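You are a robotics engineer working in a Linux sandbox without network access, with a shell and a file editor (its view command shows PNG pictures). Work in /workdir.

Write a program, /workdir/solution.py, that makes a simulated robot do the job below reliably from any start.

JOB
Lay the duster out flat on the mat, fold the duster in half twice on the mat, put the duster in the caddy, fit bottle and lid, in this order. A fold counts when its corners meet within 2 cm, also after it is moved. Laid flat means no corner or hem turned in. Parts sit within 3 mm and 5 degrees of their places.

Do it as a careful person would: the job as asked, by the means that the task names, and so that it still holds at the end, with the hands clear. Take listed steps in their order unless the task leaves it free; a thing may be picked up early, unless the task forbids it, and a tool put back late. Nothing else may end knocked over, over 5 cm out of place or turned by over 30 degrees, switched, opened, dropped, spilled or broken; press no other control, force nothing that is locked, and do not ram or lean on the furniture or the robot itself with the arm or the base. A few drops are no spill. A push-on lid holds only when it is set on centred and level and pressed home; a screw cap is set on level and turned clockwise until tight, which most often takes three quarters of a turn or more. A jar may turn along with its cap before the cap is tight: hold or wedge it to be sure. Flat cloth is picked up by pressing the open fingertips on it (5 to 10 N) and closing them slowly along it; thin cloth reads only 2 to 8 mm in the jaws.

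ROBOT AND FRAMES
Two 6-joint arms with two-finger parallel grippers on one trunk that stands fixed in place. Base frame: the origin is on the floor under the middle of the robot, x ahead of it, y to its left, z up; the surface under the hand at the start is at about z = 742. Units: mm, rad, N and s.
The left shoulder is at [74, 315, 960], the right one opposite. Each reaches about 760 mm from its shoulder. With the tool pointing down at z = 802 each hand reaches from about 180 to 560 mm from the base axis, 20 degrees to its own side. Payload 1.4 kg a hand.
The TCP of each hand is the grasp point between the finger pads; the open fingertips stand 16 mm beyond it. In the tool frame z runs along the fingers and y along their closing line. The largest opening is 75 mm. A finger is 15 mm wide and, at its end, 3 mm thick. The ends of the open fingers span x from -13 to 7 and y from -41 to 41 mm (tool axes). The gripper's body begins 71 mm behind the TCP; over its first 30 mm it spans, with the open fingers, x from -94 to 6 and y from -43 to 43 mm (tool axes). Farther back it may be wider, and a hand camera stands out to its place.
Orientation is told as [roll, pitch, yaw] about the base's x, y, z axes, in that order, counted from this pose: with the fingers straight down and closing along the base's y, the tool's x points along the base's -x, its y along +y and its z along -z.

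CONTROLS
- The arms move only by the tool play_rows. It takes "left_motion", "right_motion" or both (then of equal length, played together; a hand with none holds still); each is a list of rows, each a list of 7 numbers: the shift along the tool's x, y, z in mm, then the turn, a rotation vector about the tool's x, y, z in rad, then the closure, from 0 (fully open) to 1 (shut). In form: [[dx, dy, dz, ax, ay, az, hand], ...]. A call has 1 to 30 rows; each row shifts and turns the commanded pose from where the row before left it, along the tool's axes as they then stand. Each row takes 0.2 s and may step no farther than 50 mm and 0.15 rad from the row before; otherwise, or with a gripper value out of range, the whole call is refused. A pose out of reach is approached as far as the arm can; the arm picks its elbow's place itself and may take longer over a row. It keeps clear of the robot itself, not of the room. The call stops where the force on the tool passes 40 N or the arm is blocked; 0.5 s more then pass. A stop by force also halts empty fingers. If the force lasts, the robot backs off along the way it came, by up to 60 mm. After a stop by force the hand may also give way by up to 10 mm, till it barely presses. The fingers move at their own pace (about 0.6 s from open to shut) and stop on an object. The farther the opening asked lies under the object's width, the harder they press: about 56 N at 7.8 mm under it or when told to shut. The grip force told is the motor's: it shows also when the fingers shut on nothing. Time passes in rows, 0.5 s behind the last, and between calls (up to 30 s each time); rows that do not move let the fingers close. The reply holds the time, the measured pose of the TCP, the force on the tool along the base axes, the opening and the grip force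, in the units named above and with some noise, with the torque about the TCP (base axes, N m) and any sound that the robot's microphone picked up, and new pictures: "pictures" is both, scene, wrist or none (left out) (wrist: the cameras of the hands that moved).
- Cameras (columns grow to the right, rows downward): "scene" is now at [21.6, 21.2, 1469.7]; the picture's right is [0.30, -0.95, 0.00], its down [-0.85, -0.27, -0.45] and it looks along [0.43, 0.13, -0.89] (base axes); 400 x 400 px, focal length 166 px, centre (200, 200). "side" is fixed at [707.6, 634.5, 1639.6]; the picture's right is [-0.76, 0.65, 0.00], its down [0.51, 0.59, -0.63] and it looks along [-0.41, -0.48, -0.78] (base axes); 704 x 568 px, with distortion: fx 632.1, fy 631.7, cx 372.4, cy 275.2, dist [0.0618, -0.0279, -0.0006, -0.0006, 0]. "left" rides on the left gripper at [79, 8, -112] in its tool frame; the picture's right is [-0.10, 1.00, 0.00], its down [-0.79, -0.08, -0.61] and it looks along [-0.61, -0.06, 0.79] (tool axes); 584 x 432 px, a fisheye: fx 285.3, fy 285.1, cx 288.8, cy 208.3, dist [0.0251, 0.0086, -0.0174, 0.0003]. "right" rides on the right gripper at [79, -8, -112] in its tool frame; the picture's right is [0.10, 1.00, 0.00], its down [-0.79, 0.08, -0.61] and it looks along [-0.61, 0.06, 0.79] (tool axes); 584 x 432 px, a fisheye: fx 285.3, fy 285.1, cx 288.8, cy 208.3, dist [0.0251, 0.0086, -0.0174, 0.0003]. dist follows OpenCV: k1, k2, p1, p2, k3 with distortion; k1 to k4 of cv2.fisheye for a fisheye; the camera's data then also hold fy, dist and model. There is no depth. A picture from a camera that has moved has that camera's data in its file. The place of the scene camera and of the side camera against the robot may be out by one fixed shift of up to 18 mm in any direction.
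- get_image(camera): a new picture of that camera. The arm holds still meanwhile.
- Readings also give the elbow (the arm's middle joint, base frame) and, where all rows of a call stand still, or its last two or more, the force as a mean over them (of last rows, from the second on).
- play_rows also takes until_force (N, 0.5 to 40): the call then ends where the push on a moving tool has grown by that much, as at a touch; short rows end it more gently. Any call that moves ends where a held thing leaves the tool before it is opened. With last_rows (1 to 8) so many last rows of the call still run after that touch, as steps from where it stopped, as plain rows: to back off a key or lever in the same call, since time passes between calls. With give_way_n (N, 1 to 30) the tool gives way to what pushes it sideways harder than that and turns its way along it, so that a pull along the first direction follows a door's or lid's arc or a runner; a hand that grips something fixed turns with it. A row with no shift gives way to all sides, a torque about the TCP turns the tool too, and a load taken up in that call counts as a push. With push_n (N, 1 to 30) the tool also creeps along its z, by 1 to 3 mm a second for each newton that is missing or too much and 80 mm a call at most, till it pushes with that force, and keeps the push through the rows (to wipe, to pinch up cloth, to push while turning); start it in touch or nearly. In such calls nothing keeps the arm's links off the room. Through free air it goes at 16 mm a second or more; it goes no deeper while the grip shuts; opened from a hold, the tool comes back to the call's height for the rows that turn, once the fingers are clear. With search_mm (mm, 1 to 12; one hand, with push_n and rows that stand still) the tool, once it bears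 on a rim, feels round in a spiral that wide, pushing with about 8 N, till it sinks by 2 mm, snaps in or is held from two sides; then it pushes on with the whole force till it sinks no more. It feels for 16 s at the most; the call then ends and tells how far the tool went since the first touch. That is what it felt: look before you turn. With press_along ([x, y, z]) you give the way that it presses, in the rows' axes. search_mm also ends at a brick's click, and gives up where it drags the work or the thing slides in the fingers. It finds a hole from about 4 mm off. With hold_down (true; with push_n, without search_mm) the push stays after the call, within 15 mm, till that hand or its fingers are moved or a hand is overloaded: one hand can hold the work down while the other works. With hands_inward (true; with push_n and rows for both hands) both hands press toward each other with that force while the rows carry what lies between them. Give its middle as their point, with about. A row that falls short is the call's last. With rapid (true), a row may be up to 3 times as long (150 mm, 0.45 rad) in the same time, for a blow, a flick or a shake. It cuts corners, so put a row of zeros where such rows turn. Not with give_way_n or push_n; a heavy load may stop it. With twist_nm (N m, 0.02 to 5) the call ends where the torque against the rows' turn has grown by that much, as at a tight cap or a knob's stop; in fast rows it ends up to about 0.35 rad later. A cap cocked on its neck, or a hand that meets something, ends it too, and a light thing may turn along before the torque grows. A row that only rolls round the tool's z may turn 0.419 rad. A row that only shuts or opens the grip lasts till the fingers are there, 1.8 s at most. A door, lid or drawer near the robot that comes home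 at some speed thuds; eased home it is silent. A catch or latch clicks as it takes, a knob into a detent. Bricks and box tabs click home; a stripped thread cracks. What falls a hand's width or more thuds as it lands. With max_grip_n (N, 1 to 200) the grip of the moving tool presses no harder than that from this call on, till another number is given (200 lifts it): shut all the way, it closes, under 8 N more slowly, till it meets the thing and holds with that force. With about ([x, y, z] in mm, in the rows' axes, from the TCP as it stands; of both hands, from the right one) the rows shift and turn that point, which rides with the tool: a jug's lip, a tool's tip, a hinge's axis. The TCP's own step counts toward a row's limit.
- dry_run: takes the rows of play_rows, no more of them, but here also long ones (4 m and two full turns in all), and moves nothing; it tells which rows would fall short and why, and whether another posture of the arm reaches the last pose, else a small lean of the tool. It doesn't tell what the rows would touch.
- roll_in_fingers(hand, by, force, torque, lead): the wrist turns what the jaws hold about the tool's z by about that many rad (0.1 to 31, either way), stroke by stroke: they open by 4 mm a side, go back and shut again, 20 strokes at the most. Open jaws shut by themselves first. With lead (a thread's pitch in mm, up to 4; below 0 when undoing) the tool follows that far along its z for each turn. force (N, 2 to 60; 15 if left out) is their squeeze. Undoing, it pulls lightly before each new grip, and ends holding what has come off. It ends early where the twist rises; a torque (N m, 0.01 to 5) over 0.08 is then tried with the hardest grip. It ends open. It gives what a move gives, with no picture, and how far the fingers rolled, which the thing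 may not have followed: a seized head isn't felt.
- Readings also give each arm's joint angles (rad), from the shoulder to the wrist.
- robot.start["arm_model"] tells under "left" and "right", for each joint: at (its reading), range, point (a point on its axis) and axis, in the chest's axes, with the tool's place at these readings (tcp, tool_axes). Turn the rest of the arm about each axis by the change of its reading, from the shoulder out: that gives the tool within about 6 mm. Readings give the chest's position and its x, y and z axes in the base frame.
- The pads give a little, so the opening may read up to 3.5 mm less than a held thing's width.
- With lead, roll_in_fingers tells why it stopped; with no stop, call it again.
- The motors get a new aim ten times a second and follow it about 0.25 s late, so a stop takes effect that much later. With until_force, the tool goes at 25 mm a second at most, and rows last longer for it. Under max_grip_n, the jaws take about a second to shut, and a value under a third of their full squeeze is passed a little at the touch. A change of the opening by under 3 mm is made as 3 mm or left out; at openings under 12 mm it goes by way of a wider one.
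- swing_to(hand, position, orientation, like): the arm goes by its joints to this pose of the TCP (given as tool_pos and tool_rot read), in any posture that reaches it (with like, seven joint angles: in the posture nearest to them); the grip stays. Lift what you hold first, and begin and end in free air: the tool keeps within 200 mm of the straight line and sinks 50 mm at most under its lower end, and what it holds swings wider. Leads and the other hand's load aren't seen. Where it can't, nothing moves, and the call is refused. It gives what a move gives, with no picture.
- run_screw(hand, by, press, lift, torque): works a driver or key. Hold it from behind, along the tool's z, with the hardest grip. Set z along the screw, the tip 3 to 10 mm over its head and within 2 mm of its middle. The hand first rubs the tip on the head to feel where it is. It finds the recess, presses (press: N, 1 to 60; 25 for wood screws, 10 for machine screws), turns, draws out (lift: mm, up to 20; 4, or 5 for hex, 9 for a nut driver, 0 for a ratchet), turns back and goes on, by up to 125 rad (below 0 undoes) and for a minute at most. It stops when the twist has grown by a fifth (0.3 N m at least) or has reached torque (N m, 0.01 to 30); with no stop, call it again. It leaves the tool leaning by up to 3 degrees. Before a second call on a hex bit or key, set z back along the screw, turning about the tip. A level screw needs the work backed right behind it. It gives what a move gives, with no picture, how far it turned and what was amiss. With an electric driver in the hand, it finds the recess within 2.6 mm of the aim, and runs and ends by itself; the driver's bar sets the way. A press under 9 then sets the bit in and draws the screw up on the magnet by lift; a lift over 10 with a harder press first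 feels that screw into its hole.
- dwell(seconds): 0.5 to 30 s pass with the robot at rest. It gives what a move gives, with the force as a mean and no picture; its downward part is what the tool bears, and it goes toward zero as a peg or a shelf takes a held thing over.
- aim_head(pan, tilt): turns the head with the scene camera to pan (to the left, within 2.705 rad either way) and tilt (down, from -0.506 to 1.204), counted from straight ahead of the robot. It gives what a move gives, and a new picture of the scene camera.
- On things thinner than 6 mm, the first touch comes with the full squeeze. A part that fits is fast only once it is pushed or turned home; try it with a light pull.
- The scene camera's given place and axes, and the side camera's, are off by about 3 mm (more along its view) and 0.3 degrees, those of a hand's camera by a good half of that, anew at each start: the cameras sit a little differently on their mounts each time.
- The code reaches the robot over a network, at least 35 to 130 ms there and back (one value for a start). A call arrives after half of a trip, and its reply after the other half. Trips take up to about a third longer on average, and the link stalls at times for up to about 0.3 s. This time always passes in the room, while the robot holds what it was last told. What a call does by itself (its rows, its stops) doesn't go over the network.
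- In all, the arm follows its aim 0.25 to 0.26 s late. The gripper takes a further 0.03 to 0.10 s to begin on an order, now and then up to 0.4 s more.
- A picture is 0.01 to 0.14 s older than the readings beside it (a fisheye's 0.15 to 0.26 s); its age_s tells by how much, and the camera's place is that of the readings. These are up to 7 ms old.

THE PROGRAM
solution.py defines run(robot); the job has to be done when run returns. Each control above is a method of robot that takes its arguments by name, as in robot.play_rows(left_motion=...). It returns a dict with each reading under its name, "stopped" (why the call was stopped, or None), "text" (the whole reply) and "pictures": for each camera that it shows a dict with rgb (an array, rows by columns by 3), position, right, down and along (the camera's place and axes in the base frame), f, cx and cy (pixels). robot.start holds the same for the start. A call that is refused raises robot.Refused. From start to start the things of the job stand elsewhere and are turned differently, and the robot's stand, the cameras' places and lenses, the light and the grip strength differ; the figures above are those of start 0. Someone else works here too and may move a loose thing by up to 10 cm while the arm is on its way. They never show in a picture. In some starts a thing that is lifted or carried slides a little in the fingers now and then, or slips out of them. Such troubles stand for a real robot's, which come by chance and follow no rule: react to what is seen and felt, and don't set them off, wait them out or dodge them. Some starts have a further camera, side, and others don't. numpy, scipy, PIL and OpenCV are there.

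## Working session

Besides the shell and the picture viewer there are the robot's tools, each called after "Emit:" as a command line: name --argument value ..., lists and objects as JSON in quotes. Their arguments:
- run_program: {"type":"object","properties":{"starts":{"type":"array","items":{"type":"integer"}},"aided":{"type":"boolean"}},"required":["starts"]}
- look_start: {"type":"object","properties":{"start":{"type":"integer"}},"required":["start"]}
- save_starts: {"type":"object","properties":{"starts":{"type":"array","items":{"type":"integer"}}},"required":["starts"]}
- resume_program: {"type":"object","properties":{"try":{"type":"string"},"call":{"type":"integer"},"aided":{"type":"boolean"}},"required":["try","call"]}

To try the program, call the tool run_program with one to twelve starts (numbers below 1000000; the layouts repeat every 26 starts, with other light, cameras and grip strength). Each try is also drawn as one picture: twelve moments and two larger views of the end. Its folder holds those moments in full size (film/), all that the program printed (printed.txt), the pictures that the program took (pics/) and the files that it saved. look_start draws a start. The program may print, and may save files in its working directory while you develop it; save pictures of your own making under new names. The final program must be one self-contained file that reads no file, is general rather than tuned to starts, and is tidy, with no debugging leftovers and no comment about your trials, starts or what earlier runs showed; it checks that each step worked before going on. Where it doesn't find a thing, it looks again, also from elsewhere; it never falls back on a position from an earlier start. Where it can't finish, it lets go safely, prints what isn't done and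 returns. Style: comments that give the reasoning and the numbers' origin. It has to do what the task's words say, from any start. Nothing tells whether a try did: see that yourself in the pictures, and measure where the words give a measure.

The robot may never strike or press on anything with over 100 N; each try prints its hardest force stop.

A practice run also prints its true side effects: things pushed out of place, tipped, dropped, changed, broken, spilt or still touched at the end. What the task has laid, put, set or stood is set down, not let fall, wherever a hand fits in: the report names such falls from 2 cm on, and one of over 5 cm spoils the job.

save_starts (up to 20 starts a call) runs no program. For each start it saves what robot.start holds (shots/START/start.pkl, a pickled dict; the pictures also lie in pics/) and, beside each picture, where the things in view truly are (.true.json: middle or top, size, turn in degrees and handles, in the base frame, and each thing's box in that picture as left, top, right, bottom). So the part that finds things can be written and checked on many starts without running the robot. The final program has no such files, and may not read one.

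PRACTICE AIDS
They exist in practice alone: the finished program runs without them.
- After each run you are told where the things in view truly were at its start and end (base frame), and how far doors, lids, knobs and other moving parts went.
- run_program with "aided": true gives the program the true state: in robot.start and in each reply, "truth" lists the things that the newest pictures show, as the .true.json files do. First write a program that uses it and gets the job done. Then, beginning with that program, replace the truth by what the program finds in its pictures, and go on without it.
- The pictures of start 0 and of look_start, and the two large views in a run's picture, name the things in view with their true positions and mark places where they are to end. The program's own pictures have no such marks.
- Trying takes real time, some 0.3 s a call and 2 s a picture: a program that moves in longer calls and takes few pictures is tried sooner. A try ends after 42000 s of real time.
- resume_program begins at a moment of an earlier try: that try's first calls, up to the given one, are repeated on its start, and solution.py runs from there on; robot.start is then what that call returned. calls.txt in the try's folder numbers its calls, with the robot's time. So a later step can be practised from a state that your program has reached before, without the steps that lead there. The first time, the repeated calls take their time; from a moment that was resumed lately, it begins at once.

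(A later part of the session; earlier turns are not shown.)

```bash
cd /workdir; cat src/p09_folding.py
```

```text
# ----------------------------------------------------------------------------
# Folding the duster and putting it away
#
# The first fold is draped: the duster is pinched on its middle line and lifted,
# so that its halves hang against each other, and is then laid down trailing.
# The strip that this gives would hang in flutes, so its end is laid over instead.
# ----------------------------------------------------------------------------

FOLD_BITE = 44.0
HANG = DUSTER / 2 - FOLD_BITE / 2       # what hangs below the jaws
SLANTS = [1.1, 1.27, 1.4]
STACK = 9.0                             # how thick the four layers are under a light finger


class Drape(TwoHands):
    """The way in which both hands lift the duster by a fold and lay it down around `centre`.

    They turn it by about `slant`, so that the strip points away from the robot: only so can both get
    at its far end. It is drawn toward the side of the hand at that end, which then keeps its hold."""

    MOST = 2.4      # left to the last joint's end stop

    def __init__(self, rig, stances, centre, slant):
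        super().__init__(stances)
        self.rig, self.centre, self.slant, self.far = rig, centre, slant, "left" if slant < 0 else "right"
        self.twist, self.way, across = wrap(slant + np.pi / 2 - self.line), -along(slant), along(slant + np.pi / 2)
        self.end = centre + (HANG - DUSTER / 4) * self.way
        self.strip = Square(centre, heading(self.way), (DUSTER / 4 - 2, DUSTER / 2))
        # The run is as long as the room allows; what it has beyond HANG drags the hems straight.
        for self.run in range(240, 150, -10):
            self.start = self.end - self.run * self.way
            hems = self.start + np.outer((1, -1), across) * (self.width / 2 + 20)
            if rig.floor.outside(hems).max() < 20 and hems[:, 0].min() > 235:
                break

    def held(self, middle, height, share=1.0, swing=0.0):
        return {hand: Stance(s.tips, s.yaw, self.stances[hand].pitch, self.stances[hand].roll).swung(-swing * self.way).eased(hand)
                for hand, s in self.over(middle, height, share * self.twist, self.width + 2).items()}

    def lifting(self):
        return [(self.held(self.middle, height, 0), 16) for height in (90, HANG + 40)]

    def laying(self):
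        """The hems are swept along the mat while little weight lies on them, so that no corner stays under."""
        sweep = ((22, HANG - 12), (max(self.run - 140, 45), HANG - 28))
        return ([(self.held(self.middle + share * (self.start - self.middle), HANG + 30, share), 24) for share in (0.33, 0.67, 1)]
                + [(self.held(self.start + onward * self.way, height), 20) for onward, height in sweep]
                + [(self.held(self.end - 35 * self.way, 26, 1, 0.3), 20), (self.held(self.end, 13, 1, 0.3), 12)])

    def cost(self):
        """Of turning the hands against the cloth, leaning them, coming near things, and a short run."""
        cost = (240 - self.run) / 100
        for stances in (self.held(self.start, HANG + 30), self.held(self.end + 30 * self.way, 13)):
            leans = [stance.lean(hand) for hand, stance in stances.items()]
            if None in leans or min(body_gap(hand, inverse(hand, *s.leant(hand, lean))[0])
                                    for (hand, s), lean in zip(stances.items(), leans)) < 0:
                return np.inf
            cost += sum(leans) + max(-self.rig.stance_gap(stances), 0) / 10
            cost += sum(abs(wrap(s.yaw - self.stances[hand].yaw - self.twist)) for hand, s in stances.items())
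        return cost

    def perform(self):
        rig = self.rig
        say('drape', self.centre, 'twist', self.twist, 'way', self.way * 100, 'run', self.run, 'width', self.width, 'cost', float(self.cost())) #DEV
        rig.line(*self.lifting(), still=2)
        dev_look(rig, [], 'draped') #DEV
        if len(holding(rig)) < 2:
            raise Failed("the duster slipped out of the jaws")
        rig.line(*self.laying(), still=1)
        rig.settle(SIDE, tries=1)
        dev_look(rig, SIDE, 'laid') #DEV
        self.release(OTHER[self.far])

    def release(self, hand):
        """The ridge that was in the jaws still stands; the rear finger tips it over forward."""
        rig = self.rig
        rig.grip({hand: 26}, still=1)
        rig.line(*[(rig.shifted([hand], at(onward * self.way, up)), step) for onward, up, step in ((42, 0, 10), (44, 45, 20), (-30, 90, 30))])
        rig.arms[hand].grip = None


def folded(duster, way, folds):
    """The rectangle of a duster with so many neat folds, its first axis toward the last one; else None.

    The layers can't be told apart from above, but where two corners miss each other, the outline
    is longer by half as much, or no rectangle."""
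    box = duster.rectangle(way)
    stray = box.outside(duster.border)
    excess = 2 * box.half - ((143, 293), (143, 143))[folds - 1]
    dev_fold(DEV['rig'], duster, box, stray) #DEV
    return box if excess.min() > -12 and excess.max() < 20 and -30 < stray.min() and stray.max() < 16 else None


def strain(rig, stances):
    """How awkward {hand: stance} is: leans and turned-back yaws in rad, and more where room is short."""
    cost, angles = 0.0, {}
    for hand, stance in stances.items():
        eased = stance.eased(hand)
        lean = eased.lean(hand)
        if lean is None:
            return np.inf
        angles[hand] = inverse(hand, *eased.leant(hand, lean))[0]
        room = rig.room_gap(hand, angles[hand])
        cost += lean + abs(wrap(eased.yaw - stance.yaw)) + max(14 - room, 0) / 25 + max(-room, 0) / 3
    return cost + max(-rig.arms_gap(angles), 0) / 4


def easiest(rig, options):
    """Of options (cost, {hand: stance}, ...), the one of least cost and strain, as (both together, its index)."""
    best = np.inf, 0
    for index in np.argsort([option[0] for option in options]):
        cost, *steps = options[index]
        if cost >= best[0]:
            break
        for stances in steps:
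            cost += strain(rig, stances) / len(steps) if cost < best[0] else 0
        best = min(best, (cost, index))
    return best


def standing_corner(view, guess, hem, down):
    """Where a picture shows the corner of an upright piece of cloth near this guess; None if it doesn't.

    Its edges run about along `hem` and `down` from it. The depth is taken from their plane."""
    uv = view.project([guess, guess + 10 * hem, guess + 10 * down])
    out, radius = -unit(unit(uv[1] - uv[0]) + unit(uv[2] - uv[0])), view.focal[0] * 42 / norm(guess - view.p)
    pixels = np.vstack([np.argwhere(part)[:, ::-1] for part in blobs(view.yellow(), 300)] + [uv[:1] - radius * out])
    pixels = pixels[np.linalg.norm(pixels - uv[0], axis=1) < radius + 1]
    tip = pixels[np.argmax(pixels @ out)] + out
    ray, normal = view.rot @ view.rays(tip)[0], np.cross(hem, down)
    return view.p + ray * ((guess - view.p) @ normal) / (ray @ normal) if norm(tip - uv[0]) < radius - 3 else None


class Doubling:
    """The way in which the strip's far end is laid over onto its near end.

    A new pinch would take only the top layer. But the `first` hand still holds the closed edge, from
    which both layers hang alike, and lifts it over the diagonal. That stands both hems on edge,
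    and the `second` hand takes them by their faces beside the open corner."""

    ASTRIDE, SLIDING = 64.0, 14.0   # the second hand's openings
    CATCH = 48.0, 25.0              # where it comes astride: from the corner, and over the hems
    HOLD = 22.0, 19.0               # where it shuts
    RISE = 14.0                     # by this the corner rises in between
    # The outer layer has the longer way round the fold, and ends behind the inner; and the grip draws both off the open edge.
    BEYOND = np.array([-5.0, -3.0])
    ARC = [(-0.35, 0.68), (0.05, 0.85), (0.45, 0.68), (0.78, 0.36), (1, 0)]     # a little inside the taut circle

    def __init__(self, rig, strip):
        self.rig, self.first = rig, "left" if strip.axes[0][1] > 0 else "right"
        self.second, (self.width, self.length) = OTHER[self.first], 2 * strip.half
        self.across, self.way = strip.axes[0], -np.sign(strip.axes[1][0]) * strip.axes[1]
        self.origin = strip.centre - (self.length * self.way + self.width * self.across) / 2
        self.corner, self.end = self.place(7, 2, 17), self.place(self.length, 0, 0)
        self.diagonal, self.onward = unit(self.way + self.across), at(unit(self.way - self.across), 0)
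        # The hems are then just taut and upright. Any higher, and the inner one would fall away from the outer.
        self.lifted = Stance(self.place(86, self.width - 83, 101), heading(-self.diagonal), 0.88)
        cost, stance, _ = self.astride(self.corner)
        hem = self.hem_from(self.corner)[0]
        self.hold = self.HOLD
        # The hems slope when they are gripped. Unless that hand then brings them level, the open edge sags in a flute.
        leans = [lean for lean in product((0.6, 0.75, 0.9), (0, 0.15, 0.3), (0.7, 0.55, 0.4, 0.25, 0.1)) if sum(lean[:2]) > 0.7]
        more, index = easiest(rig, [(np.abs(np.subtract(lean, (0.6, stance.pointing() @ hem, 0.7))) @ (0.3, 2, 0.6),
                                     self.carried(lean, 1, 0), self.carried(lean, *self.ARC[2])) for lean in leans])
        self.lean, self.cost = leans[index], cost + more

    def place(self, onward, across, height):
        """Counted from the far end's open corner."""
        return at(self.origin + onward * self.way + across * self.across, MAT_Z + height)

    def for_second(self, options):
        cost, index = easiest(self.rig, [(cost, {self.first: self.lifted, self.second: stance}) for cost, stance in options])
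        return cost, options[index][1]

    def watching(self):
        """The second hand looks at the face of the lifted end."""
        return self.for_second([(back / 200 + height / 100 - pitch, Stance(self.place(back, -back, height), heading(self.across - self.way), pitch))
                                for back, height, pitch in product((35, 55, 75), (65, 90), (0.55, 0.4, 0.25))])[1]

    def hem_from(self, corner):
        """The ways along the standing hems, and from them down into the cloth."""
        hem, diagonal = unit(self.lifted.tips - corner), at(self.diagonal, 0)
        return hem, unit(diagonal - hem * (hem @ diagonal))

    def astride(self, corner):
        """The second hand's stances about the hems and beside the risen corner, as (cost, the one, the other)."""
        (hem, down), options, back = self.hem_from(corner), [], np.sign(cross2(self.way, self.across))
        rise = self.RISE * (self.onward + UP)
        places = corner + np.dot(self.CATCH, (hem, down)) - 5 * self.onward, corner + rise + np.dot(self.HOLD, (hem, down))
        for off, pitch, roll in product((0.2, 0.45, 0.7), (0.7, 0.55, 0.4), (0.15, 0.25)):
            stances = [Stance(tips, heading(self.diagonal) + back * off, pitch, back * roll).eased(self.second) for tips in places]
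            # It must not turn while it slides, so it leans for the farther place from the start.
            lean, stance = max(((stance.lean(self.second) or 0, stance) for stance in stances), key=lambda pair: pair[0])
            rot = stance.leant(self.second, lean)[1]
            catch, hold = (stance_of(tips - rot @ (-3, 0, TIP), rot) for tips in places)
            cost = 1.5 * np.arccos(min(abs(rot[:, 1] @ self.onward), 1)) + 1.5 * abs(rot[:, 2] @ hem) + 3 * abs(rot[2, 1])
            options.append((cost, {self.first: self.lifted, self.second: catch}, {self.first: self.lifted.moved(rise), self.second: hold}))
        cost, index = easiest(self.rig, options)
        return cost, options[index][1][self.second], options[index][2]

    def carried(self, lean, onward, up):
        """Both hands at a point of the arc, which is told in radii from the new fold.

        The roll in the first hand's jaws ends up pointing the other way, so that hand makes half a turn, as far as it can."""
        stances = {}
        for hand, (across, held), inward in zip((self.first, self.second), ((self.width - 17, 15), self.hold),
                                                (-lean[0] * self.across, lean[1] * self.across)):
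            radius = self.length / 2 - held
            tips = self.end[:2] + np.dot((onward * radius - self.length / 2, across) + max(onward, 0) * self.BEYOND, (self.way, self.across))
            yaw = wrap(heading(inward if hand == self.first else self.across) - bearing(hand, tips)) - (hand == self.first) * SIDE[hand] * onward * np.pi / 2
            stance = Stance(at(tips, MAT_Z + 18 + up * (radius - 12)), bearing(hand, tips) + np.clip(yaw, -1.85, 1.85))
            stances[hand] = stance.swung(inward - (hand == self.second) * lean[2] * max(onward, 0) * self.way)
        return stances

    def take_hems(self):
        """The second hand finds the standing corner, and shuts on the hems beside it."""
        rig, arm = self.rig, self.rig.arms[self.second]
        rig.line(({self.second: self.watching()}, 25), still=3)
        corner = standing_corner(rig.look(self.second), self.corner, *self.hem_from(self.corner))
        dev_at(self, 'lifted', [], corner) #DEV
        if corner is None:
            return False
        (hem, down), (cost, stance, risen) = self.hem_from(corner), self.astride(corner)
        if cost > 6:
            return False
        arm.grip, above = Grip(None, stance, self.ASTRIDE, np.zeros(2), cost), {self.second: stance.moved(-62 * down)}
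        rig.line((above, 22), still=1)
        rig.line(({self.second: stance.moved(-24 * down)}, 14), ({self.second: stance}, 10), still=1)
        rig.settle([self.second], tries=2)
        dev_at(self, 'astride', [self.second], 'err', (arm.tips() - stance.tips).round().tolist(), 'cost', float(cost), 'level', float(arm.pose()[1][:, 2] @ hem), 'askew', float(np.arccos(abs(arm.pose()[1][:, 1] @ np.cross(hem, down)))), 'roll', float(arm.pose()[1][2, 1])) #DEV
        # Between the nearly shut jaws the layers can't fall apart, so the first hand can draw the corner up clear of the strip.
        rig.rub({self.second: 5 * self.onward}, {self.second: self.SLIDING}, 0, 5)
        dev_at(self, 'loose', []) #DEV
        rig.line((risen, 5), still=1)
        rig.settle(SIDE, tries=2)
        corner = corner + rig.arms[self.first].tips() - self.lifted.tips
        self.hold = (arm.tips() - corner) @ hem, (arm.tips() - corner) @ down
        dev_at(self, 'slid', [self.second], np.array(self.hold)) #DEV
        rig.grip({self.second: 0})
        dev_at(self, 'shut', []) #DEV
        if self.second in holding(rig) and arm.width < 6:   # more than that is a wad
            return True
        rig.grip({self.second: self.ASTRIDE / 2})
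        rig.line(({**above, self.first: self.lifted}, 14))
        rig.grip({self.second: self.ASTRIDE})
        arm.grip = None
        return False

    def perform(self):
        rig = self.rig
        say('doubling', self.first, 'cost', float(self.cost), 'lean', self.lean, 'origin', self.origin, 'way', self.way * 100) #DEV
        rig.arms[self.second].closure = 1 - self.ASTRIDE / OPENING
        rig.swing({self.second: self.watching()})
        dev_at(self, 'before', []) #DEV
        low = rig.arms[self.first].stance
        half_way = {self.first: Stance(self.place(45, self.width - 48, 60), heading(-self.across - 2 * self.way), 0.55)}
        rig.line((half_way, 14), ({self.first: self.lifted}, 14), still=1)
        rig.settle([self.first], tries=2)
        if not any(self.first in holding(rig) and self.take_hems() for _ in range(2)):
            rig.line(({self.second: self.watching()}, 25))
            rig.line((half_way, 14), ({self.first: low}, 12))
            let_go(rig, [self.first], 10)
            raise Failed("the hand got no hold on both hems")
        legs = [(self.carried(self.lean, *point), 15) for point in self.ARC]
        rig.line(*legs[:2], still=3)
        if len(holding(rig)) < 2:
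            raise Failed("the duster slipped out of the jaws")
        # The pinch has shifted the strip a little, so its near corner is looked for anew.
        corners = [c.tip for c in Sighting(rig.look(self.second), self.end, 80).corners
                   if c.out @ unit(self.way - self.across) > 0.75 and norm(c.tip - self.end) < 45]
        self.end = min(corners, key=lambda tip: norm(tip - self.end), default=self.end)
        dev_at(self, 'top', [], len(corners), self.end) #DEV
        rig.line(*[(self.carried(self.lean, *point), step) for point, step in zip(self.ARC[2:], (15, 12, 8))], still=1)
        rig.settle(SIDE, tries=2)
        dev_at(self, 'laid', [self.second]) #DEV
        # What stood in the jaws springs forward and flat as they make way.
        rig.grip(dict.fromkeys(SIDE, 26), still=1)
        rig.line((rig.shifted(SIDE, at(28 * self.way, 8)), 8), (rig.shifted(SIDE, at(24 * self.way, 90)), 25))
        for arm in rig.arms.values():
            arm.grip = None


def fold_grips(rig, duster):
    """Grips on the middles of the side hems. Both hands face right, so that they can turn on with the duster.

    Jaws that are turned against a hem splay the two halves, and the lower one then tucks under. So the hands rather lean."""
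    near_right, far_right, far_left, near_left = duster.quad(duster.rectangle(rig.floor.axes[0]))
    middles = {"left": (near_left + far_left) / 2, "right": (near_right + far_right) / 2}
    fold, grips = unit(middles["left"] - middles["right"]), {}
    for hand, side in SIDE.items():
        spot, choices = Spot(middles[hand], side * fold), []
        for skew in np.arange(-0.5, 0.51, 0.05):
            stance = stance_at(rig, hand, at(middles[hand] - (15 + 12 * abs(skew)) * spot.out, MAT_Z), heading(-fold) + skew)
            if stance:
                choices.append(Grip(spot, stance, FOLD_BITE, np.zeros(2), (skew / 0.1)**2 + (stance.pitch / 0.35)**2))
        if not choices:
            raise Failed("the duster's hems are out of reach")
        grips[hand] = min(choices, key=lambda grip: grip.cost)
    say('SKEW shear', float((far_left - near_left + far_right - near_right) @ fold / 2), 'skews', *[wrap(g.stance.yaw - heading(-fold)) for g in grips.values()], 'pitch', *[g.stance.pitch for g in grips.values()]) #DEV
    return grips


def plan_drape(rig, grips):
    """The drape from these grips that leaves the second fold easy."""
    drapes, best = [], (np.inf, None)
    for slant in rig.floor.yaw + np.array(SLANTS):
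        extent = DUSTER / 2 * np.abs(left_of(along(slant))) + DUSTER / 4 * np.abs(along(slant))
        wishes = product((415, 430, 445), (-110, -50, 0, 50, 110), (-5, 10))
        for centre in {tuple(rig.floor.nearest(wish, extent + margin).round()) for *wish, margin in wishes}:
            drape = Drape(rig, {hand: grip.stance for hand, grip in grips.items()}, np.array(centre), slant)
            drapes.append((drape.cost() + max(rig.floor.outside(drape.strip.corners()).max() + 10, 0) / 15, drape))
    for cost, drape in sorted(drapes, key=lambda pair: pair[0]):
        if cost + 2 < best[0]:    # no second fold comes cheaper than that
            best = min(best, (cost + Doubling(rig, drape.strip).cost, drape), key=lambda pair: pair[0])
    if best[1] is None:
        raise Failed("there is no room to fold the duster")
    say('plan', float(best[0]), [(h, g.stance.tips, round(g.stance.yaw, 2), round(g.stance.pitch, 1)) for h, g in grips.items()]) #DEV
    return best[1]


def fold_twice(rig, duster):
    """Both hands fold the flat duster; gives the packet as it should now lie."""
    grips = fold_grips(rig, duster)
    plan = plan_drape(rig, grips)
    if len(pinch(rig, grips)) < 2:
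        raise Failed("the hands got no hold on the duster's hems")
    drape = Drape(rig, {hand: arm.stance for hand, arm in rig.arms.items()}, plan.centre, plan.slant)
    drape.perform()
    views = look_at(rig, [OTHER[drape.far]], spread_over(drape.strip, MAT_Z), 320) + [rig.look(drape.far)]
    duster = Duster(views, drape.centre)
    duster.border = duster.border[np.linalg.norm(duster.border - rig.arms[drape.far].tips()[:2], axis=1) > 70]
    strip = folded(duster, drape.way, 1)
    save_state(rig, '1_%d' % DEV['calls']) #DEV
    if strip is None or drape.far not in holding(rig):
        drape.release(drape.far)
        raise Failed("the first fold is not neat")
    doubling = Doubling(rig, strip)
    doubling.perform()
    return Square(doubling.place(0.75 * doubling.length, doubling.width / 2, 0), heading(-doubling.way), DUSTER / 4)


def gather_edge(rig, packet):
    """The right hand takes the folded duster by its closed edge, while a left fingertip holds it down.

    One finger stands on the top layer, and the other is drawn to it along the mat, so that every layer rises between them."""
    arm, out, bite, force = rig.arms["right"], -packet.axes[1], 72, 5
    edge = packet.place((0, -packet.half[1]))

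    def stance(width):
        roll = np.arcsin(STACK / max(width, 24))
        return Stance(at(edge - (bite - 9) * out, MAT_Z) + width / 2 * at(np.cos(roll) * out, np.sin(roll)), packet.yaw, 0, roll)

    # The left one is so near that the lower layers, shoved under the standing finger, find no room to buckle.
    stops = {Stance(at(edge - reach * out, MAT_Z + 12), packet.yaw + off).swung(lean * out): abs(lean - 0.75) + 0.2 * abs(off) + reach / 12
             for reach, lean, off in product((84, 92, 100), (0.6, 0.75, 0.9, 1.05), (0, 0.5, -0.5, 1))}
    cost, index = easiest(rig, [(cost, *({"left": stop, "right": stance(width)} for width in (bite, 8))) for stop, cost in stops.items()])
    stop, spot = [*stops][index], Spot(edge, out, raised=True)
    say('backstop', float(cost), float((edge - stop.tips[:2]) @ out), stop.tips, stop.yaw, stop.pitch, stop.roll) #DEV
    rig.arms["left"].closure, arm.closure, arm.grip = 1.0, 1 - bite / OPENING, Grip(spot, stance(bite), bite, np.zeros(2), 0)
    rig.swing({"left": stop.moved(60 * UP), "right": stance(bite).moved(at(10 * out, 70))}, still=3)
    if find_again(rig.look("right"), spot) is None:
        raise Failed("the duster is no longer where it was")
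    rig.line(({"left": stop.moved(14 * UP), "right": stance(bite).moved(12 * UP)}, 20), still=1)
    rig.settle(SIDE, tries=2)
    rig.line(({"left": stop, "right": stance(bite)}, 7))
    rig.press(["left"], PRESS, still=0)
    commands = []
    for row, width in enumerate((bite, bite, bite, 65, 57, 50, 42, 33, 25, 16, 0, 0)):
        arm.stance, friction = stance(max(width, 8)), 0.7 * (width < bite)
        angles = arm.pushing(arm.stance.pose("right"), force * at(-friction * out, -1), (-3, -max(width, 8) / 2, TIP))
        commands.append((angles + (0, 0, 0, 0, 0, 0.002 * (row % 2)), 1 - width / OPENING))    # see Rig.rub
    rig.play({"right": commands}, still=2)
    dev_pk(rig, 'shut', ['right'], out) #DEV
    rise(rig, ["left"])
    if "right" not in holding(rig) or arm.width < 3:    # that would be the top layer alone
        let_go(rig, ["right"], 0)
        raise Failed("the hand got no hold on the folded duster")
    rig.line((rig.shifted(["right"], at(20 * out, 16)), 8))
    park(rig, ["left"])


def put_away(rig, packet):
    """Takes the folded duster by its closed edge, and trails it over the caddy's rim.

    Held there, its layers can neither slide nor swing on each other. Hanging free
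    it would droop and lose its shape, so its tail stays down all the way."""
    hand, caddy, out, way = "right", rig.caddy, -packet.axes[1], -rig.caddy.axes[1]
    dev_pk(rig, 'before', [], out) #DEV
    gather_edge(rig, packet)
    dev_pk(rig, 'held', [hand], out) #DEV
    # Its corners lag behind the turn, toward the robot.
    stance, middle = rig.arms[hand].stance, caddy.place((8, 0))
    start, entry, share = stance.tips[:2], middle - (RIM_HALF + 10) * way, np.linspace(0, 1, 13)[1:, None]
    pull = 0.25 * norm(entry - start)
    curve = (1 - share)**2 * (start + share * (2 * start + 3 * pull * out)) + share**2 * ((3 - 2 * share) * entry - 3 * (1 - share) * pull * way)
    tail, legs = start - 70 * out, []
    for place in [*curve, *np.linspace(entry, middle + 25 * way, 11)[1:]]:
        ahead = unit(place - tail)
        tail, past = place - 70 * ahead, (place - middle) @ way + RIM_HALF
        z = np.interp(past, (-130, -30, 35, 80, 107, 123), (765, 818, 818, 798, 772, 757))
        legs.append(({hand: Stance(at(place, z), wrist_yaw(hand, place, stance.yaw + wrap(heading(ahead) - heading(out))))}, 12))
    rig.line(*legs[:12], still=1); dev_pk(rig, 'entry', [], way); legs = legs[12:] #DEV
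    rig.line(*legs, still=1)
    dev_pk(rig, 'inside', [hand], way) #DEV
    if hand not in holding(rig):
        raise Failed("the duster slipped out of the jaws")
    rig.rub({hand: at(6 * way, 2)}, {hand: 24}, 0, 3)
    rig.line((rig.shifted([hand], at(6 * way, 14)), 8), (rig.shifted([hand], 110 * UP), 30))
    rig.arms[hand].grip = None
    return way


def smooth_in_caddy(rig, duster):
    """A fingertip draws the loose corners a little toward the caddy's corner, which spreads the ridge that the jaws have left."""
    arm, caddy = rig.arms["right"], rig.caddy
    way = unit(caddy.axes[1] - caddy.axes[0])
    corner = duster.border[np.argmax(duster.border @ way)]
    start, shift = caddy.nearest(corner - 30 * way, 26), caddy.nearest(corner + 30 * caddy.axes[1], 14) - corner
    stance = Stance(at(start, FLOOR_Z + 11), wrist_yaw("right", start, heading(-way))).swung(0.15 * way)
    say('SMOOTH', caddy.local(corner), caddy.local(corner + shift)) #DEV
    rig.swing({"right": stance.raised_to(RIM_Z + 50)})
    rig.line(({"right": stance.moved(14 * UP)}, 20), still=1)
    rig.settle(["right"], tries=1)
    rig.line(({"right": stance}, 10))
    rig.press(["right"], 5)
    rig.slide([{"right": shift}], 5, 0.3, exact=True)
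    rise(rig, ["right"])


def look_into_caddy(rig):
    view = look_at(rig, ["right"], spread_over(rig.caddy, 770), 330)[0]
    return view, Duster([view], rig.caddy.centre, 200)


def lies_in_caddy(rig, way):
    """Still folded, and wholly below and within the rim, so that the lid will fit."""
    view, duster = look_into_caddy(rig)
    dev_pk(rig, 'free', [], way) #DEV
    smooth_in_caddy(rig, duster)
    view, duster = look_into_caddy(rig)
    at_rim = view.on_plane(view.project(np.c_[duster.border, np.full(len(duster.border), CLOTH_Z)]), RIM_Z)
    say('in caddy', float(rig.caddy.outside(at_rim).max())) #DEV
    dev_pk(rig, 'after', [], way) #DEV
    return folded(duster, way, 2) is not None and rig.caddy.outside(at_rim).max() < 2


def stow_duster(rig):
    """Opens, folds and stows the duster. Each step starts from a new look, and a fold that is not neat is undone."""
    opener, work = Opener(rig), work_square(rig)
    packet, strayed, misses = None, False, 0
    packet = DEV.pop('resume', None) #DEV
    for _ in range(70):
        try:
            expected, packet = packet, None
            if expected:
                park(rig, ["left"])
                locate_caddy(rig)
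            square = Square(expected.centre, expected.yaw, 100) if expected else Square(work.centre, work.yaw, work.half + 30)
            duster = None if strayed else survey(rig, SIDE, square, 320 if expected else 420)
            if duster is None or rig.mat.outside(duster.centre) > 0:
                strayed = False
                fetch(rig)
                continue
            packet = folded(duster, expected.axes[0], 2) if expected and misses < 3 else None
            misses = misses + 1 if packet else 0
            if not packet: dev_round(rig, duster) #DEV
            if expected and not packet and DEV.get('once'): raise TimeUp() #DEV
            if packet or (duster.spread > 0.96 and opener.is_flat(duster)): save_state(rig, '%d_%d' % (2 * bool(packet), DEV['calls'])) #DEV
            if packet:
                way = put_away(rig, packet)
                if lies_in_caddy(rig, way):
                    return
                if DEV.get('once'): raise TimeUp() #DEV
                packet, strayed = None, True
            elif opener.is_done(duster):
                opener = Opener(rig)
                packet = fold_twice(rig, duster)
            else:
                opener.step(duster)
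        except Failed as failure:
            print("while handling the duster:", failure)
            say('FAILED', failure) #DEV
            if DEV.get('once'): raise TimeUp() #DEV
            retreat(rig)
    raise Failed("the duster is not folded and in the caddy")
```

```bash
cd /workdir; cat src/p08_opening.py
```

```text
# ----------------------------------------------------------------------------
# Opening the duster out
# ----------------------------------------------------------------------------

def work_square(rig):
    """Where the duster is laid out: well on the mat, and as near both arms as that allows."""
    return Square(rig.floor.nearest((410, 0), DUSTER / 2 + 22), rig.floor.yaw, DUSTER / 2)


def shake(rig, hands):
    """Flaps the hanging duster to and fro; folds that only friction keeps fall open."""
    beats = [(-35, 70), (35, 0), (-35, 70), (35, 0), (-35, 70), (0, 0)]
    rig.follow([poses_of(rig.shifted(hands, at(ahead * rig.floor.axes[0], up))) for ahead, up in np.repeat(beats, 2, axis=0)],
               still=4, rapid=True)


def draw_out(rig, hand):
    """Lifts the duster by one hand and trails it across the mat, ending low and still holding it."""
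    floor, stance = rig.floor, rig.arms[hand].stance
    near, wide = max(floor.local(np.array([310.0, 0.0]))[0], -150), SIDE[hand] * (floor.half[1] - 30)
    start, end, middle = floor.place((near + 150, -wide)), floor.place((near, wide)), work_square(rig).centre
    park(rig, [OTHER[hand]])

    def over(place, height, yaw, most=1.8, pitch=0.0):
        return {hand: Stance(at(place, MAT_Z + height), wrist_yaw(hand, place, yaw, most), pitch)}

    # It is lifted over the middle of the mat, where a slip does no harm. Its diagonal is 417 mm.
    rig.line((over((stance.tips[:2] + middle) / 2, max(200, stance.tips[2] - MAT_Z), stance.yaw), 35), (over(middle, 425, stance.yaw, 0.8), 40))
    if hand in holding(rig):
        shake(rig, [hand])
        back = heading(start - end)
        rig.line((over(start, 425, back, 0.3), 40), still=1)
        # At the end the hand leans away from the duster, to make room for the other.
        rig.line((over(start + 100 * unit(end - start), 385, back, 0.5), 30), (over(end, 70, back, 1.0, 0.6), 30))


class Spreading(TwoHands):
    """The way in which both hands, from these stances, lift the duster, stretch it and lay it down.

    `overhang` tells how far the held hem is beyond each hand's jaws."""

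    TOP = DUSTER + 20

    def __init__(self, rig, stances, body, grips=None):
        super().__init__(stances)
        self.rig, self.floor = rig, rig.floor
        self.twist = wrap(self.floor.yaw + np.pi / 2 - self.line)
        # The held hem is drawn away from the robot or toward it, whichever keeps the same
        # face up: turning the duster over would twist the corners in the jaws.
        self.way = 1 if cross2(along(self.line), body - self.middle) > -25 else -1
        self.overhang = dict.fromkeys(SIDE, 20.0)
        if grips:
            out = -self.way * left_of(unit((grips["left"].spot.tip - grips["right"].spot.tip)[:2]))
            self.overhang = {hand: np.clip(grip.overhang(out), 10, 62) for hand, grip in grips.items()}
        beyond = np.mean([*self.overhang.values()])
        # Along the mat: the duster ends 22 mm inside its edge, or where the hands can still stand upright.
        # A run of 400 mm drags the free hem 100 mm, as far as the arms' reach and the leaflet allow.
        origin = self.floor.local(np.zeros(2))[0]
        edge = self.floor.half[0] - 22
        self.end = self.way * np.clip(self.way * (origin + 395) + 130, DUSTER - edge - beyond, edge - beyond)
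        self.start = np.clip(self.end - 400 * self.way, origin + 200, min(self.floor.half[0] + 15, origin + 720))
        self.hang = np.clip(self.start, origin + 300, origin + 480)
        self.length = DUSTER - beyond

    def over(self, middle, height, twist, width):
        """Hands that are near each other lean apart."""
        inward = -0.6 * ramp(width, 280, 170) * along(self.line + twist)
        return {hand: stance.swung(SIDE[hand] * inward) for hand, stance in super().over(middle, height, twist, width).items()}

    def hold_at(self, ahead, height, width):
        """The hold so far along the mat; a wide one moves toward the mat's middle."""
        play = max(self.floor.half[1] - 30 - max(width, DUSTER) / 2, 0)
        middle = self.floor.place((ahead, np.clip(self.floor.local(np.zeros(2))[1], -play, play)))
        return self.over(middle, height, self.twist, width)

    def lift(self):
        width = max(self.width - 12, min(self.width, 220), 160)
        top = self.hold_at(self.hang, self.TOP, width)
        centre = (top["left"].tips + top["right"].tips)[:2] / 2
        return [(self.over(self.middle + (centre - self.middle) * share, height, share * self.twist, width), 35)
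                for share, height in ((0.1, 120), (0.4, 220), (0.8, 290))] + [(top, 35)]

    def landing(self, width):
        """The stances at the end, and how far the hands must turn against the duster to have them."""
        ends, cost = self.hold_at(self.end, 3, width), 0.0
        for hand, stance in ends.items():
            stance = stance.moved(at(self.way * (DUSTER - self.length - self.overhang[hand]) * self.floor.axes[0], 0))
            found = stances_at(self.rig, hand, stance.tips, [stance.yaw], [stance.pitch] if width < 220 else PITCHES)
            ends[hand] = found[0][1] if found else stance
            cost += abs(wrap(ends[hand].yaw - bearing(hand, stance.tips)) - self.yaw(hand, stance.tips, self.twist)) + (not found)
        if self.rig.stance_gap(ends) < 0:
            return self.hold_at(self.end, 5, width), cost + 1
        return ends, cost

    def is_clear(self):
        return all(self.rig.stance_gap(stances) > -8 for stances in straight(self.stances, self.lift()))

    def stretch(self):
        """Parts the hands until the soft arms stay behind their command, and tells the width.

        While it is less than a hem's, they pull harder: a fold may be all that holds."""
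        arms = self.rig.arms
        width = norm(arms["left"].stance.tips - arms["right"].stance.tips)
        while width < DUSTER * np.sqrt(2) and len(holding(self.rig)) == 2:
            width += 22
            self.rig.line((self.hold_at(self.hang, self.TOP, width), 12), still=1)
            reached = norm(arms["left"].tips() - arms["right"].tips())
            if width - reached > (13 if reached > 245 else 32):
                return max(reached - (4 if reached > 245 else 10), 150)
        return width

    def run(self):
        """Ends on the mat, still holding, and tells how wide the hold is."""
        rig, way = self.rig, self.way
        rig.line(*self.lift())
        width = self.stretch()
        if len(holding(rig)) < 2:
            return 0
        ends, cost = self.landing(width)
        back, out = at(-way * self.floor.axes[0], 0), at(self.floor.axes[1], 0)
        flap = max(DUSTER - self.length - 21, 20)    # what hangs over in front, beyond the top of the pinched loop
        say('lay way', way, 'start', float(self.start), 'end', float(self.end), 'twist', self.twist, 'width', width, 'overhang', np.array([*self.overhang.values()]), 'cost', float(cost)) #DEV

        def near_end(behind, height, inward=0.0):
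            return {hand: s.moved(behind * back + height * UP - inward * SIDE[hand] * out) for hand, s in ends.items()}

        # The free hem meets the mat while the hands move on, so it trails instead of curling under.
        # For the same reason the hands back up as the held hem comes down.
        rig.line((self.hold_at(self.start, self.length + 20, width), 30),
                 (self.hold_at(self.start + 120 * way, self.length - 45, width), 26),
                 (near_end(0, flap + 22), 30), (near_end(0, flap - 6), 10), (near_end(0.8 * flap, 2, 2), 6))
        return width


def best_pair(rig, duster, least, pinched):
    """Grips for both hands on what is most likely one hem, or None if no pair is worth `least`.

    Once the duster lies fairly open, only a hem of full length has both its corners free. The
    corners that were `pinched` last are better left to hang and trail, which smooths them."""
    pairs, fairly_open = [], ramp(duster.spread, 0.55, 0.7)
    for i, a in enumerate(duster.corners[:5]):
        for b in duster.corners[i + 1:9]:
            length = norm(a.tip - b.tip)
            worth = a.quality * (0.35 + 0.65 * ramp(b.quality, 0, 0.8))
            worth *= 0.3 + 0.7 * ramp(duster.bulge(a.tip, b.tip), 30, 12)
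            worth *= 0.15 + 0.85 * ramp(length, 170 + 65 * fairly_open, 265 + 18 * fairly_open) * ramp(length, 330, 307)
            worth *= (1 - 0.15 * fairly_open) ** sum(norm(c.tip[:2] - place[:2]) < 75 for c in (a, b) for place in pinched)
            if worth > least and 200 < length < 370:
                pairs += [(worth, a, b), (worth, b, a)]
    best = least, None
    for worth, left, right in sorted(pairs, key=lambda p: -p[0]):
        if worth <= best[0] or left.tip[1] < right.tip[1] - 110:
            continue
        choices = [{"left": a, "right": b} for a in spot_grips(rig, "left", left, toward=(right.tip - left.tip)[:2])[:7]
                   for b in spot_grips(rig, "right", right, toward=(left.tip - right.tip)[:2])[:7]]
        for grips in sorted(choices, key=lambda grips: grips["left"].cost + grips["right"].cost)[:18]:
            spreading = Spreading(rig, {hand: grip.shut() for hand, grip in grips.items()}, duster.centre, grips)
            value = worth * np.exp(-0.1 * (grips["left"].cost + grips["right"].cost) - 0.06 * abs(spreading.twist))
            if value > best[0]:
                value *= np.exp(-0.25 * spreading.landing(260)[1])
            if value > best[0] and grips_gap(rig, grips) > 0 and spreading.is_clear():
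                best = value, grips
    say('pair', best[0], least) #DEV
    return best[1]


def best_first_grip(rig, duster, hem):
    """One hand's grip on the likeliest corner, or on its longer hem; the hand on the mat's side trails it out more easily."""
    best = 0.0, None
    for corner in duster.corners[:6]:
        longer = int(np.argmax(corner.runs))
        spot = corner.hem_spot(longer, min(corner.runs[longer] - 25, 110)) if hem and corner.runs[longer] > 75 else corner
        for hand in SIDE:
            for grip in spot_grips(rig, hand, spot)[:1]:
                value = corner.quality * np.exp(-0.25 * grip.cost + SIDE[hand] * (rig.mat.centre[1] - 40) / 500)
                best = max(best, (value, {hand: grip}), key=lambda b: b[0])
    return best[1]


def best_second_grip(rig, hand, duster, trailed):
    """The free hand's grip on the duster that the other holds: the held corner's neighbour, if that shows.

    Once it has been `trailed` out, the opposite corner is at its far end. That gives two stacked triangles,
    and so brings out the neighbours. If the duster is still a lump, its far end will do, as the stretch opens it."""
    held, best = rig.arms[OTHER[hand]].stance, (0.0, None)
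    end = duster.border[np.argmax(np.linalg.norm(duster.border - held.tips[:2], axis=1))]
    spots = [(0.1 if trailed else 0.03, Spot(end, unit(end - held.tips[:2]), duster.eye))]
    for corner in duster.corners[:8]:
        length = norm(corner.tip - held.tips)
        if length > 335:
            spots.append((0.3 + corner.quality if trailed else 0.1 * corner.quality, corner))
        elif length > 130:
            neighbour = ramp(length, 215, 245) * ramp(length, 305, 280)
            spots.append((corner.quality * (0.2 + 0.4 * ramp(length, 130, 205) + 1.6 * neighbour), corner))
    for worth, spot in sorted(spots, key=lambda s: -s[0]):
        for grip in spot_grips(rig, hand, spot)[:8] if worth > best[0] else []:
            spreading = Spreading(rig, {hand: grip.shut(), OTHER[hand]: held}, duster.centre)
            if grips_gap(rig, {hand: grip}) > 0 and spreading.is_clear():
                best = max(best, (worth * np.exp(-0.15 * grip.cost), {hand: grip}), key=lambda b: b[0])
                break
    say('second', best[0], [(round(float(w), 2), int(norm(s.tip - held.tips))) for w, s in spots]) #DEV
    return best[1]


def fetch(rig):
    """Finds the duster in the caddy or anywhere on the table, and trails it back onto the mat."""
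    def finder(view, place):
        try:
            duster = Duster([view], place.centre, 230)
        except Failed:
            return None
        return duster if rig.mat.local(duster.centre)[0] < MAT_HALF else None   # the leaflet shows a duster too

    duster = search(rig, "duster", finder, [Square(rig.caddy.centre, 0, 150)] + table_places(rig, -1))
    others = [box for name, (box, _) in rig.room.items() if name not in ("caddy", "lid")]
    contour = duster.border.astype(np.float32)

    def worth(place):
        """Well inside its outline, and clear of the caddy's walls and the other things."""
        clear = min(abs(rig.caddy.outside(place)), *(box.distance(place) for box in others))
        return min(cv2.pointPolygonTest(contour, place, True), 30) + min(clear, 55) - 0.02 * norm(place - duster.centre)

    place = np.array(max(product(*np.linspace(contour.min(0), contour.max(0), 21).T), key=worth), float)
    hand = "left" if place[1] > 0 else "right"
    park(rig, [OTHER[hand]])
    grip = Grip(None, Stance(at(place, MAT_Z + 3), bearing(hand, place)), 44, np.zeros(2), 0)
    if pinch(rig, {hand: grip}):
        rig.line(({hand: rig.arms[hand].stance.raised_to(MAT_Z + 380)}, 30))
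        draw_out(rig, hand)
        set_down(rig)


def spread_once(rig, duster, stuck, pinched):
    """One round of opening the duster out. Every round tends to free more of its hem and corners."""
    best = duster.corners[0].quality if duster.corners else 0
    least = max(best * (0.2 - 0.17 * ramp(duster.spread, 0.4, 0.8)), 0.02)
    grips = None if stuck else best_pair(rig, duster, least, pinched)
    if grips is None:
        grips = best_first_grip(rig, duster, hem=stuck % 2 == 0 and stuck > 0)
        if grips is None:
            raise Failed("no corner of the duster is in reach")
        park(rig, [hand for hand in SIDE if hand not in grips])
    trailed = len(take_hold(rig, grips)) == 1
    if trailed:
        draw_out(rig, holding(rig)[0])
    for last in (False, False, True):
        if len(holding(rig)) == 1:
            free, grips = OTHER[holding(rig)[0]], None
            duster = survey(rig, [free], Square(work_square(rig).place((-20, 30 * SIDE[free])), 0, 150), 380)
            second, trailed = duster and best_second_grip(rig, free, duster, trailed), False
            if second:
                take_hold(rig, second)
        if len(holding(rig)) < 2:
            break
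        width = Spreading(rig, {hand: arm.stance for hand, arm in rig.arms.items()}, duster.centre, grips).run()
        if len(holding(rig)) < 2:
            break
        if last or width < DUSTER - 8:
            let_go(rig, SIDE)
            break
        # Held wider than a hem, it lies as two stacked triangles, and their tip is next to both held corners.
        free = min(SIDE, key=lambda hand: getattr(rig.arms[hand].grip.spot, "quality", 0) - (rig.arms[hand].width > 2.9))
        say('diagonal', width, 'free', free) #DEV
        let_go(rig, [free])
        rig.line(({OTHER[free]: rig.arms[OTHER[free]].stance.moved(15 * UP).swung(-0.3 * SIDE[OTHER[free]] * rig.floor.axes[1])}, 10))
    # With one hand left on it, it is trailed out and set down rather than dropped.
    for hand in holding(rig):
        if rig.arms[hand].stance.tips[2] > MAT_Z + 100:
            draw_out(rig, hand)
    set_down(rig)


class Hem:
    """One of the four sides of a duster that lies roughly square, between its outline's farthest points."""

    def __init__(self, duster, tips, corners):
        a, b, c, d = tips
        self.ends, self.way, self.lack = (a, b), unit(b - a), DUSTER - norm(b - a)
        self.out, self.bulge = -left_of(self.way), duster.bulge(a, b)
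        self.slack = DUSTER - (norm(c - b) + norm(a - d)) / 2   # what the duster lacks behind this hem
        self.flaw, self.cut = max(self.lack, self.bulge), 0.0
        # A tip may keep a slight curl however it is pressed. Where the hems' lines meet is then the better measure.
        if duster.spread > 0.955:
            line = Square(corners[:2].mean(0), heading(corners[1] - corners[0]), (norm(corners[1] - corners[0]) / 2, 60))
            points = np.abs(line.local(duster.border))
            self.flaw = max(DUSTER - 2 * line.half[0], points[np.all(points < line.half - (25, 0), axis=1), 1].max())
            self.cut = max(np.linalg.norm(duster.border - corner, axis=1).min() for corner in corners[:2])


def hems_of(duster, mat):
    box = duster.rectangle(mat.axes[0])
    return [Hem(duster, *(np.roll(points, -index, axis=0) for points in (duster.tips(box), duster.quad(box)))) for index in range(4)]


def iron(rig, hem, outward):
    """Shut fingertips press on both corners of a hem, drag it outward and then pull it taut.

    That draws out ridges and pleats, and makes none of its own, as a pinch would. They then dab
    their way out over the corners, which flattens a tip that curls up.
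    Where a corner is out of reach, that hand takes a point of the hem further in."""
    outward, lack = np.clip(rig.floor.room(hem.ends, hem.out) - 16, 0, outward), np.clip(hem.lack, 0, 70)
    # It is also drawn sideways if an end is off the mat, or would be once it is taut.
    rooms = [rig.floor.room(hem.ends, apart) - 12 - lack / 2 for apart in (-hem.way, hem.way)]
    aside = (np.clip(-rooms[0], 0, max(rooms[1], 0)) - np.clip(-rooms[1], 0, max(rooms[0], 0))) * hem.way
    for insets in sorted(product((11, 55, 100), repeat=2), key=sum)[:6]:
        strokes = [Stroke(at(end - inset * apart - 11 * hem.out, MAT_Z + 2),
                          [outward * hem.out + aside + 5 * apart, 6 * hem.out + (14 + lack / 2) * apart], [7.5 * (hem.out + apart)] * 2)
                   for end, apart, inset in zip(hem.ends, (-hem.way, hem.way), insets)]
        plan = plan_strokes(rig, SIDE, strokes)
        if plan:
            say('IRON', *hem.ends, 'lack', hem.lack, 'bulge', hem.bulge, 'slack', float(hem.slack), 'outward', float(outward), 'aside', aside, 'insets', insets) #DEV
            make_strokes(rig, plan, 4, 0.6)
            return True
    say('IRON', *hem.ends, 'lack', hem.lack, 'cost inf') #DEV
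    return False


def spin(rig, duster):
    """Two shut fingertips turn the flat duster left by a quarter turn; False if they have no room.

    They stand on its far left and near right, and keep that diagonal taut, which draws the ripples across it flat."""
    box, shares = duster.rectangle(rig.floor.axes[0]), np.linspace(0, 1, 13)
    twist = wrap(rig.floor.yaw + np.pi / 2 - box.yaw) + 0.05     # the fingertips slip a little
    pivot = rig.floor.place((rig.floor.local(rig.mat.centre)[0], 0))    # the free corners would catch on the mat's edge

    def over(share, radius, facing):
        angle, middle = box.yaw + share * twist, box.centre + ramp(share, 0, 0.3) * (pivot - box.centre)
        places = {hand: middle + side * (radius + 6 * share) * along(angle + np.pi / 4) for hand, side in SIDE.items()}
        return {hand: Stance(at(place, MAT_Z + 2), (share - 0.5) * twist + SIDE[hand] * facing) for hand, place in places.items()}

    choices = [*product((165, 145, 125), (0.2, -0.1, 0.5))]
    cost, index = easiest(rig, [((165 - radius) / 100 + abs(facing - 0.2) / 2, *(over(share, radius, facing) for share in shares[::3]))
                                for radius, facing in choices])
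    say('SPIN', box.centre, 'twist', twist, 'cost', float(cost), choices[index]) #DEV
    if cost > 2.5:
        return False
    first, *path = (over(share, *choices[index]) for share in shares)
    touch_down(rig, first, 4)
    commands = {hand: [] for hand in SIDE}
    for stances in straight(first, [(stances, 7) for stances in path]):
        apart = unit(stances["left"].tips - stances["right"].tips)
        for hand, arm in rig.arms.items():
            way, arm.stance = unit(stances[hand].tips - arm.stance.tips), stances[hand]
            commands[hand].append((arm.pushing(arm.stance.pose(hand), 4 * (0.6 * way + 0.15 * SIDE[hand] * apart - UP)), 1.0))
    rig.play(commands, still=1)
    say('spun', *[x for h, a in rig.arms.items() for x in (h, 'err', a.tips() - a.stance.tips, 'F', a.force)]) #DEV
    rig.stay(SIDE)
    rise(rig, SIDE)
    return True


class Opener:
    """Chooses the next step toward a flat duster, and remembers what has been tried."""

    def __init__(self, rig):
        self.rig = rig
        self.before, self.ironed_from, self.stuck = 0.0, 0.0, 0   # its spread before the last lift and the last ironing
        self.pinched, self.ironed = [], []     # where the hands last held it; the ways it has been ironed since
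        self.askew, self.spun = False, False   # since then: whether its grain was seen to lie wrong, and has been turned

    def hems_to_iron(self, duster):
        """The hem that was held comes first, as the slack lies there; then the worst of the others.

        Each corner is ironed once at least. A hem is ironed twice only where little is left to do."""
        hems = hems_of(duster, self.rig.mat)
        if duster.spread < 0.8 or max(max(hem.lack, 1.5 * hem.bulge) for hem in hems) > 95 or len(self.ironed) >= 4 + 2 * (duster.spread > 0.93):
            return
        if self.ironed and duster.spread < min(self.ironed_from + 0.015, 0.91):    # what is left are turned-in parts, which only lifting frees
            return
        for hem in hems:
            hem.done = sum(hem.out @ way > 0.7 for way in self.ironed)
            hem.held = bool(self.pinched) and hem.out @ unit(np.mean(self.pinched, axis=0)[:2] - duster.centre) > 0.7
            # It is to lie on the mat, and no farther off than the hands can reach to fold it.
            hem.off = max(8 - self.rig.floor.room(duster.border, -hem.out), (hem.out[0] < -0.7) * (duster.centre[0] - 500))
        for index, hem in enumerate(hems):
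            hem.fresh = (not hem.done) * ((not hems[index - 1].done) + (not hems[index - 3].done))   # corners not yet ironed
            if hem.held and not hem.done:
                yield hem, max(hem.slack + 12, hem.off + 10, 15)
        for hem in sorted(hems, key=lambda hem: 15 * hem.done - 1.5 * hem.flaw - 4 * hem.fresh):
            flawed = hem.flaw > 7 or hem.cut > 13 or hem.off > 4 or self.rig.mat.outside(np.array(hem.ends)).max() > -3
            if (flawed and hem.done <= (duster.spread > 0.93)) or hem.fresh == max(1, *(other.fresh for other in hems)):
                yield hem, max(hem.bulge + 8, hem.off + 10)

    def is_flat(self, duster):
        """The least that can turn in is 21 mm of the weave: that cuts 15 mm off a corner, or 20 off a side.

        Less than that are ripples. Those are ironed out too, as long as that promises to help."""
        hems, mat = hems_of(duster, self.rig.mat), self.rig.mat
        say('flat?', 'flaw', np.array([h.flaw for h in hems]), 'cut', np.array([h.cut for h in hems]), 'out', float(mat.outside(duster.border).max()), 'yaw', heading(hems[0].way)) #DEV
        return (not duster.unseen and duster.spread > 0.962 and mat.outside(duster.border).max() < 2
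                and all(max(hem.flaw, hem.cut) < 13 for hem in hems) and not any(self.hems_to_iron(duster)))

    def is_done(self, duster):
        """The weave gives along one diagonal, and its ripples run that way. Unless that is from near right to far left,
        the second fold shears the layers apart. Light and grain alone make the one look up to 1.3 times the other."""
        if duster.spread > 0.88 and not self.spun:
            self.askew |= duster.grain(duster.rectangle(self.rig.floor.axes[0])) > 1.33
        if duster.spread > 0.88: say('GRAIN', float(duster.grain(duster.rectangle(self.rig.floor.axes[0]))), self.askew, *(['p%d' % (np.prod((own(self.rig)[2] - own(self.rig)[0])[:2]) > 0)] if truth('duster') else [])) #DEV
        return not self.askew and self.is_flat(duster)

    def step(self, duster):
        if self.askew and self.is_flat(duster):
            self.askew, self.spun = False, True
            if spin(self.rig, duster):
                ways = [hem.out for hem in hems_of(duster, self.rig.mat) if any(hem.out @ way > 0.7 for way in self.ironed)]
                self.pinched, self.ironed, self.ironed_from = [], [left_of(way) for way in ways], 0.0
            return
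        for hem, outward in self.hems_to_iron(duster):
            self.ironed.append(hem.out)
            self.ironed_from = 0.0
            if iron(self.rig, hem, outward):
                self.ironed_from = duster.spread
                return
        if self.is_flat(duster):    # what was left to iron is out of reach
            return
        # A round that opened nothing would only repeat itself: two layers were pinched as one.
        failed = duster.spread < min(self.before + 0.03, 0.62) or (abs(duster.spread - self.before) < 0.004 and duster.spread < 0.9)
        self.stuck, self.before, self.ironed = self.stuck + failed, 0.0 if failed else duster.spread, []
        self.askew = self.spun = False
        spread_once(self.rig, duster, self.stuck * failed, self.pinched)
        self.pinched = [arm.tips() for arm in self.rig.arms.values()]
```

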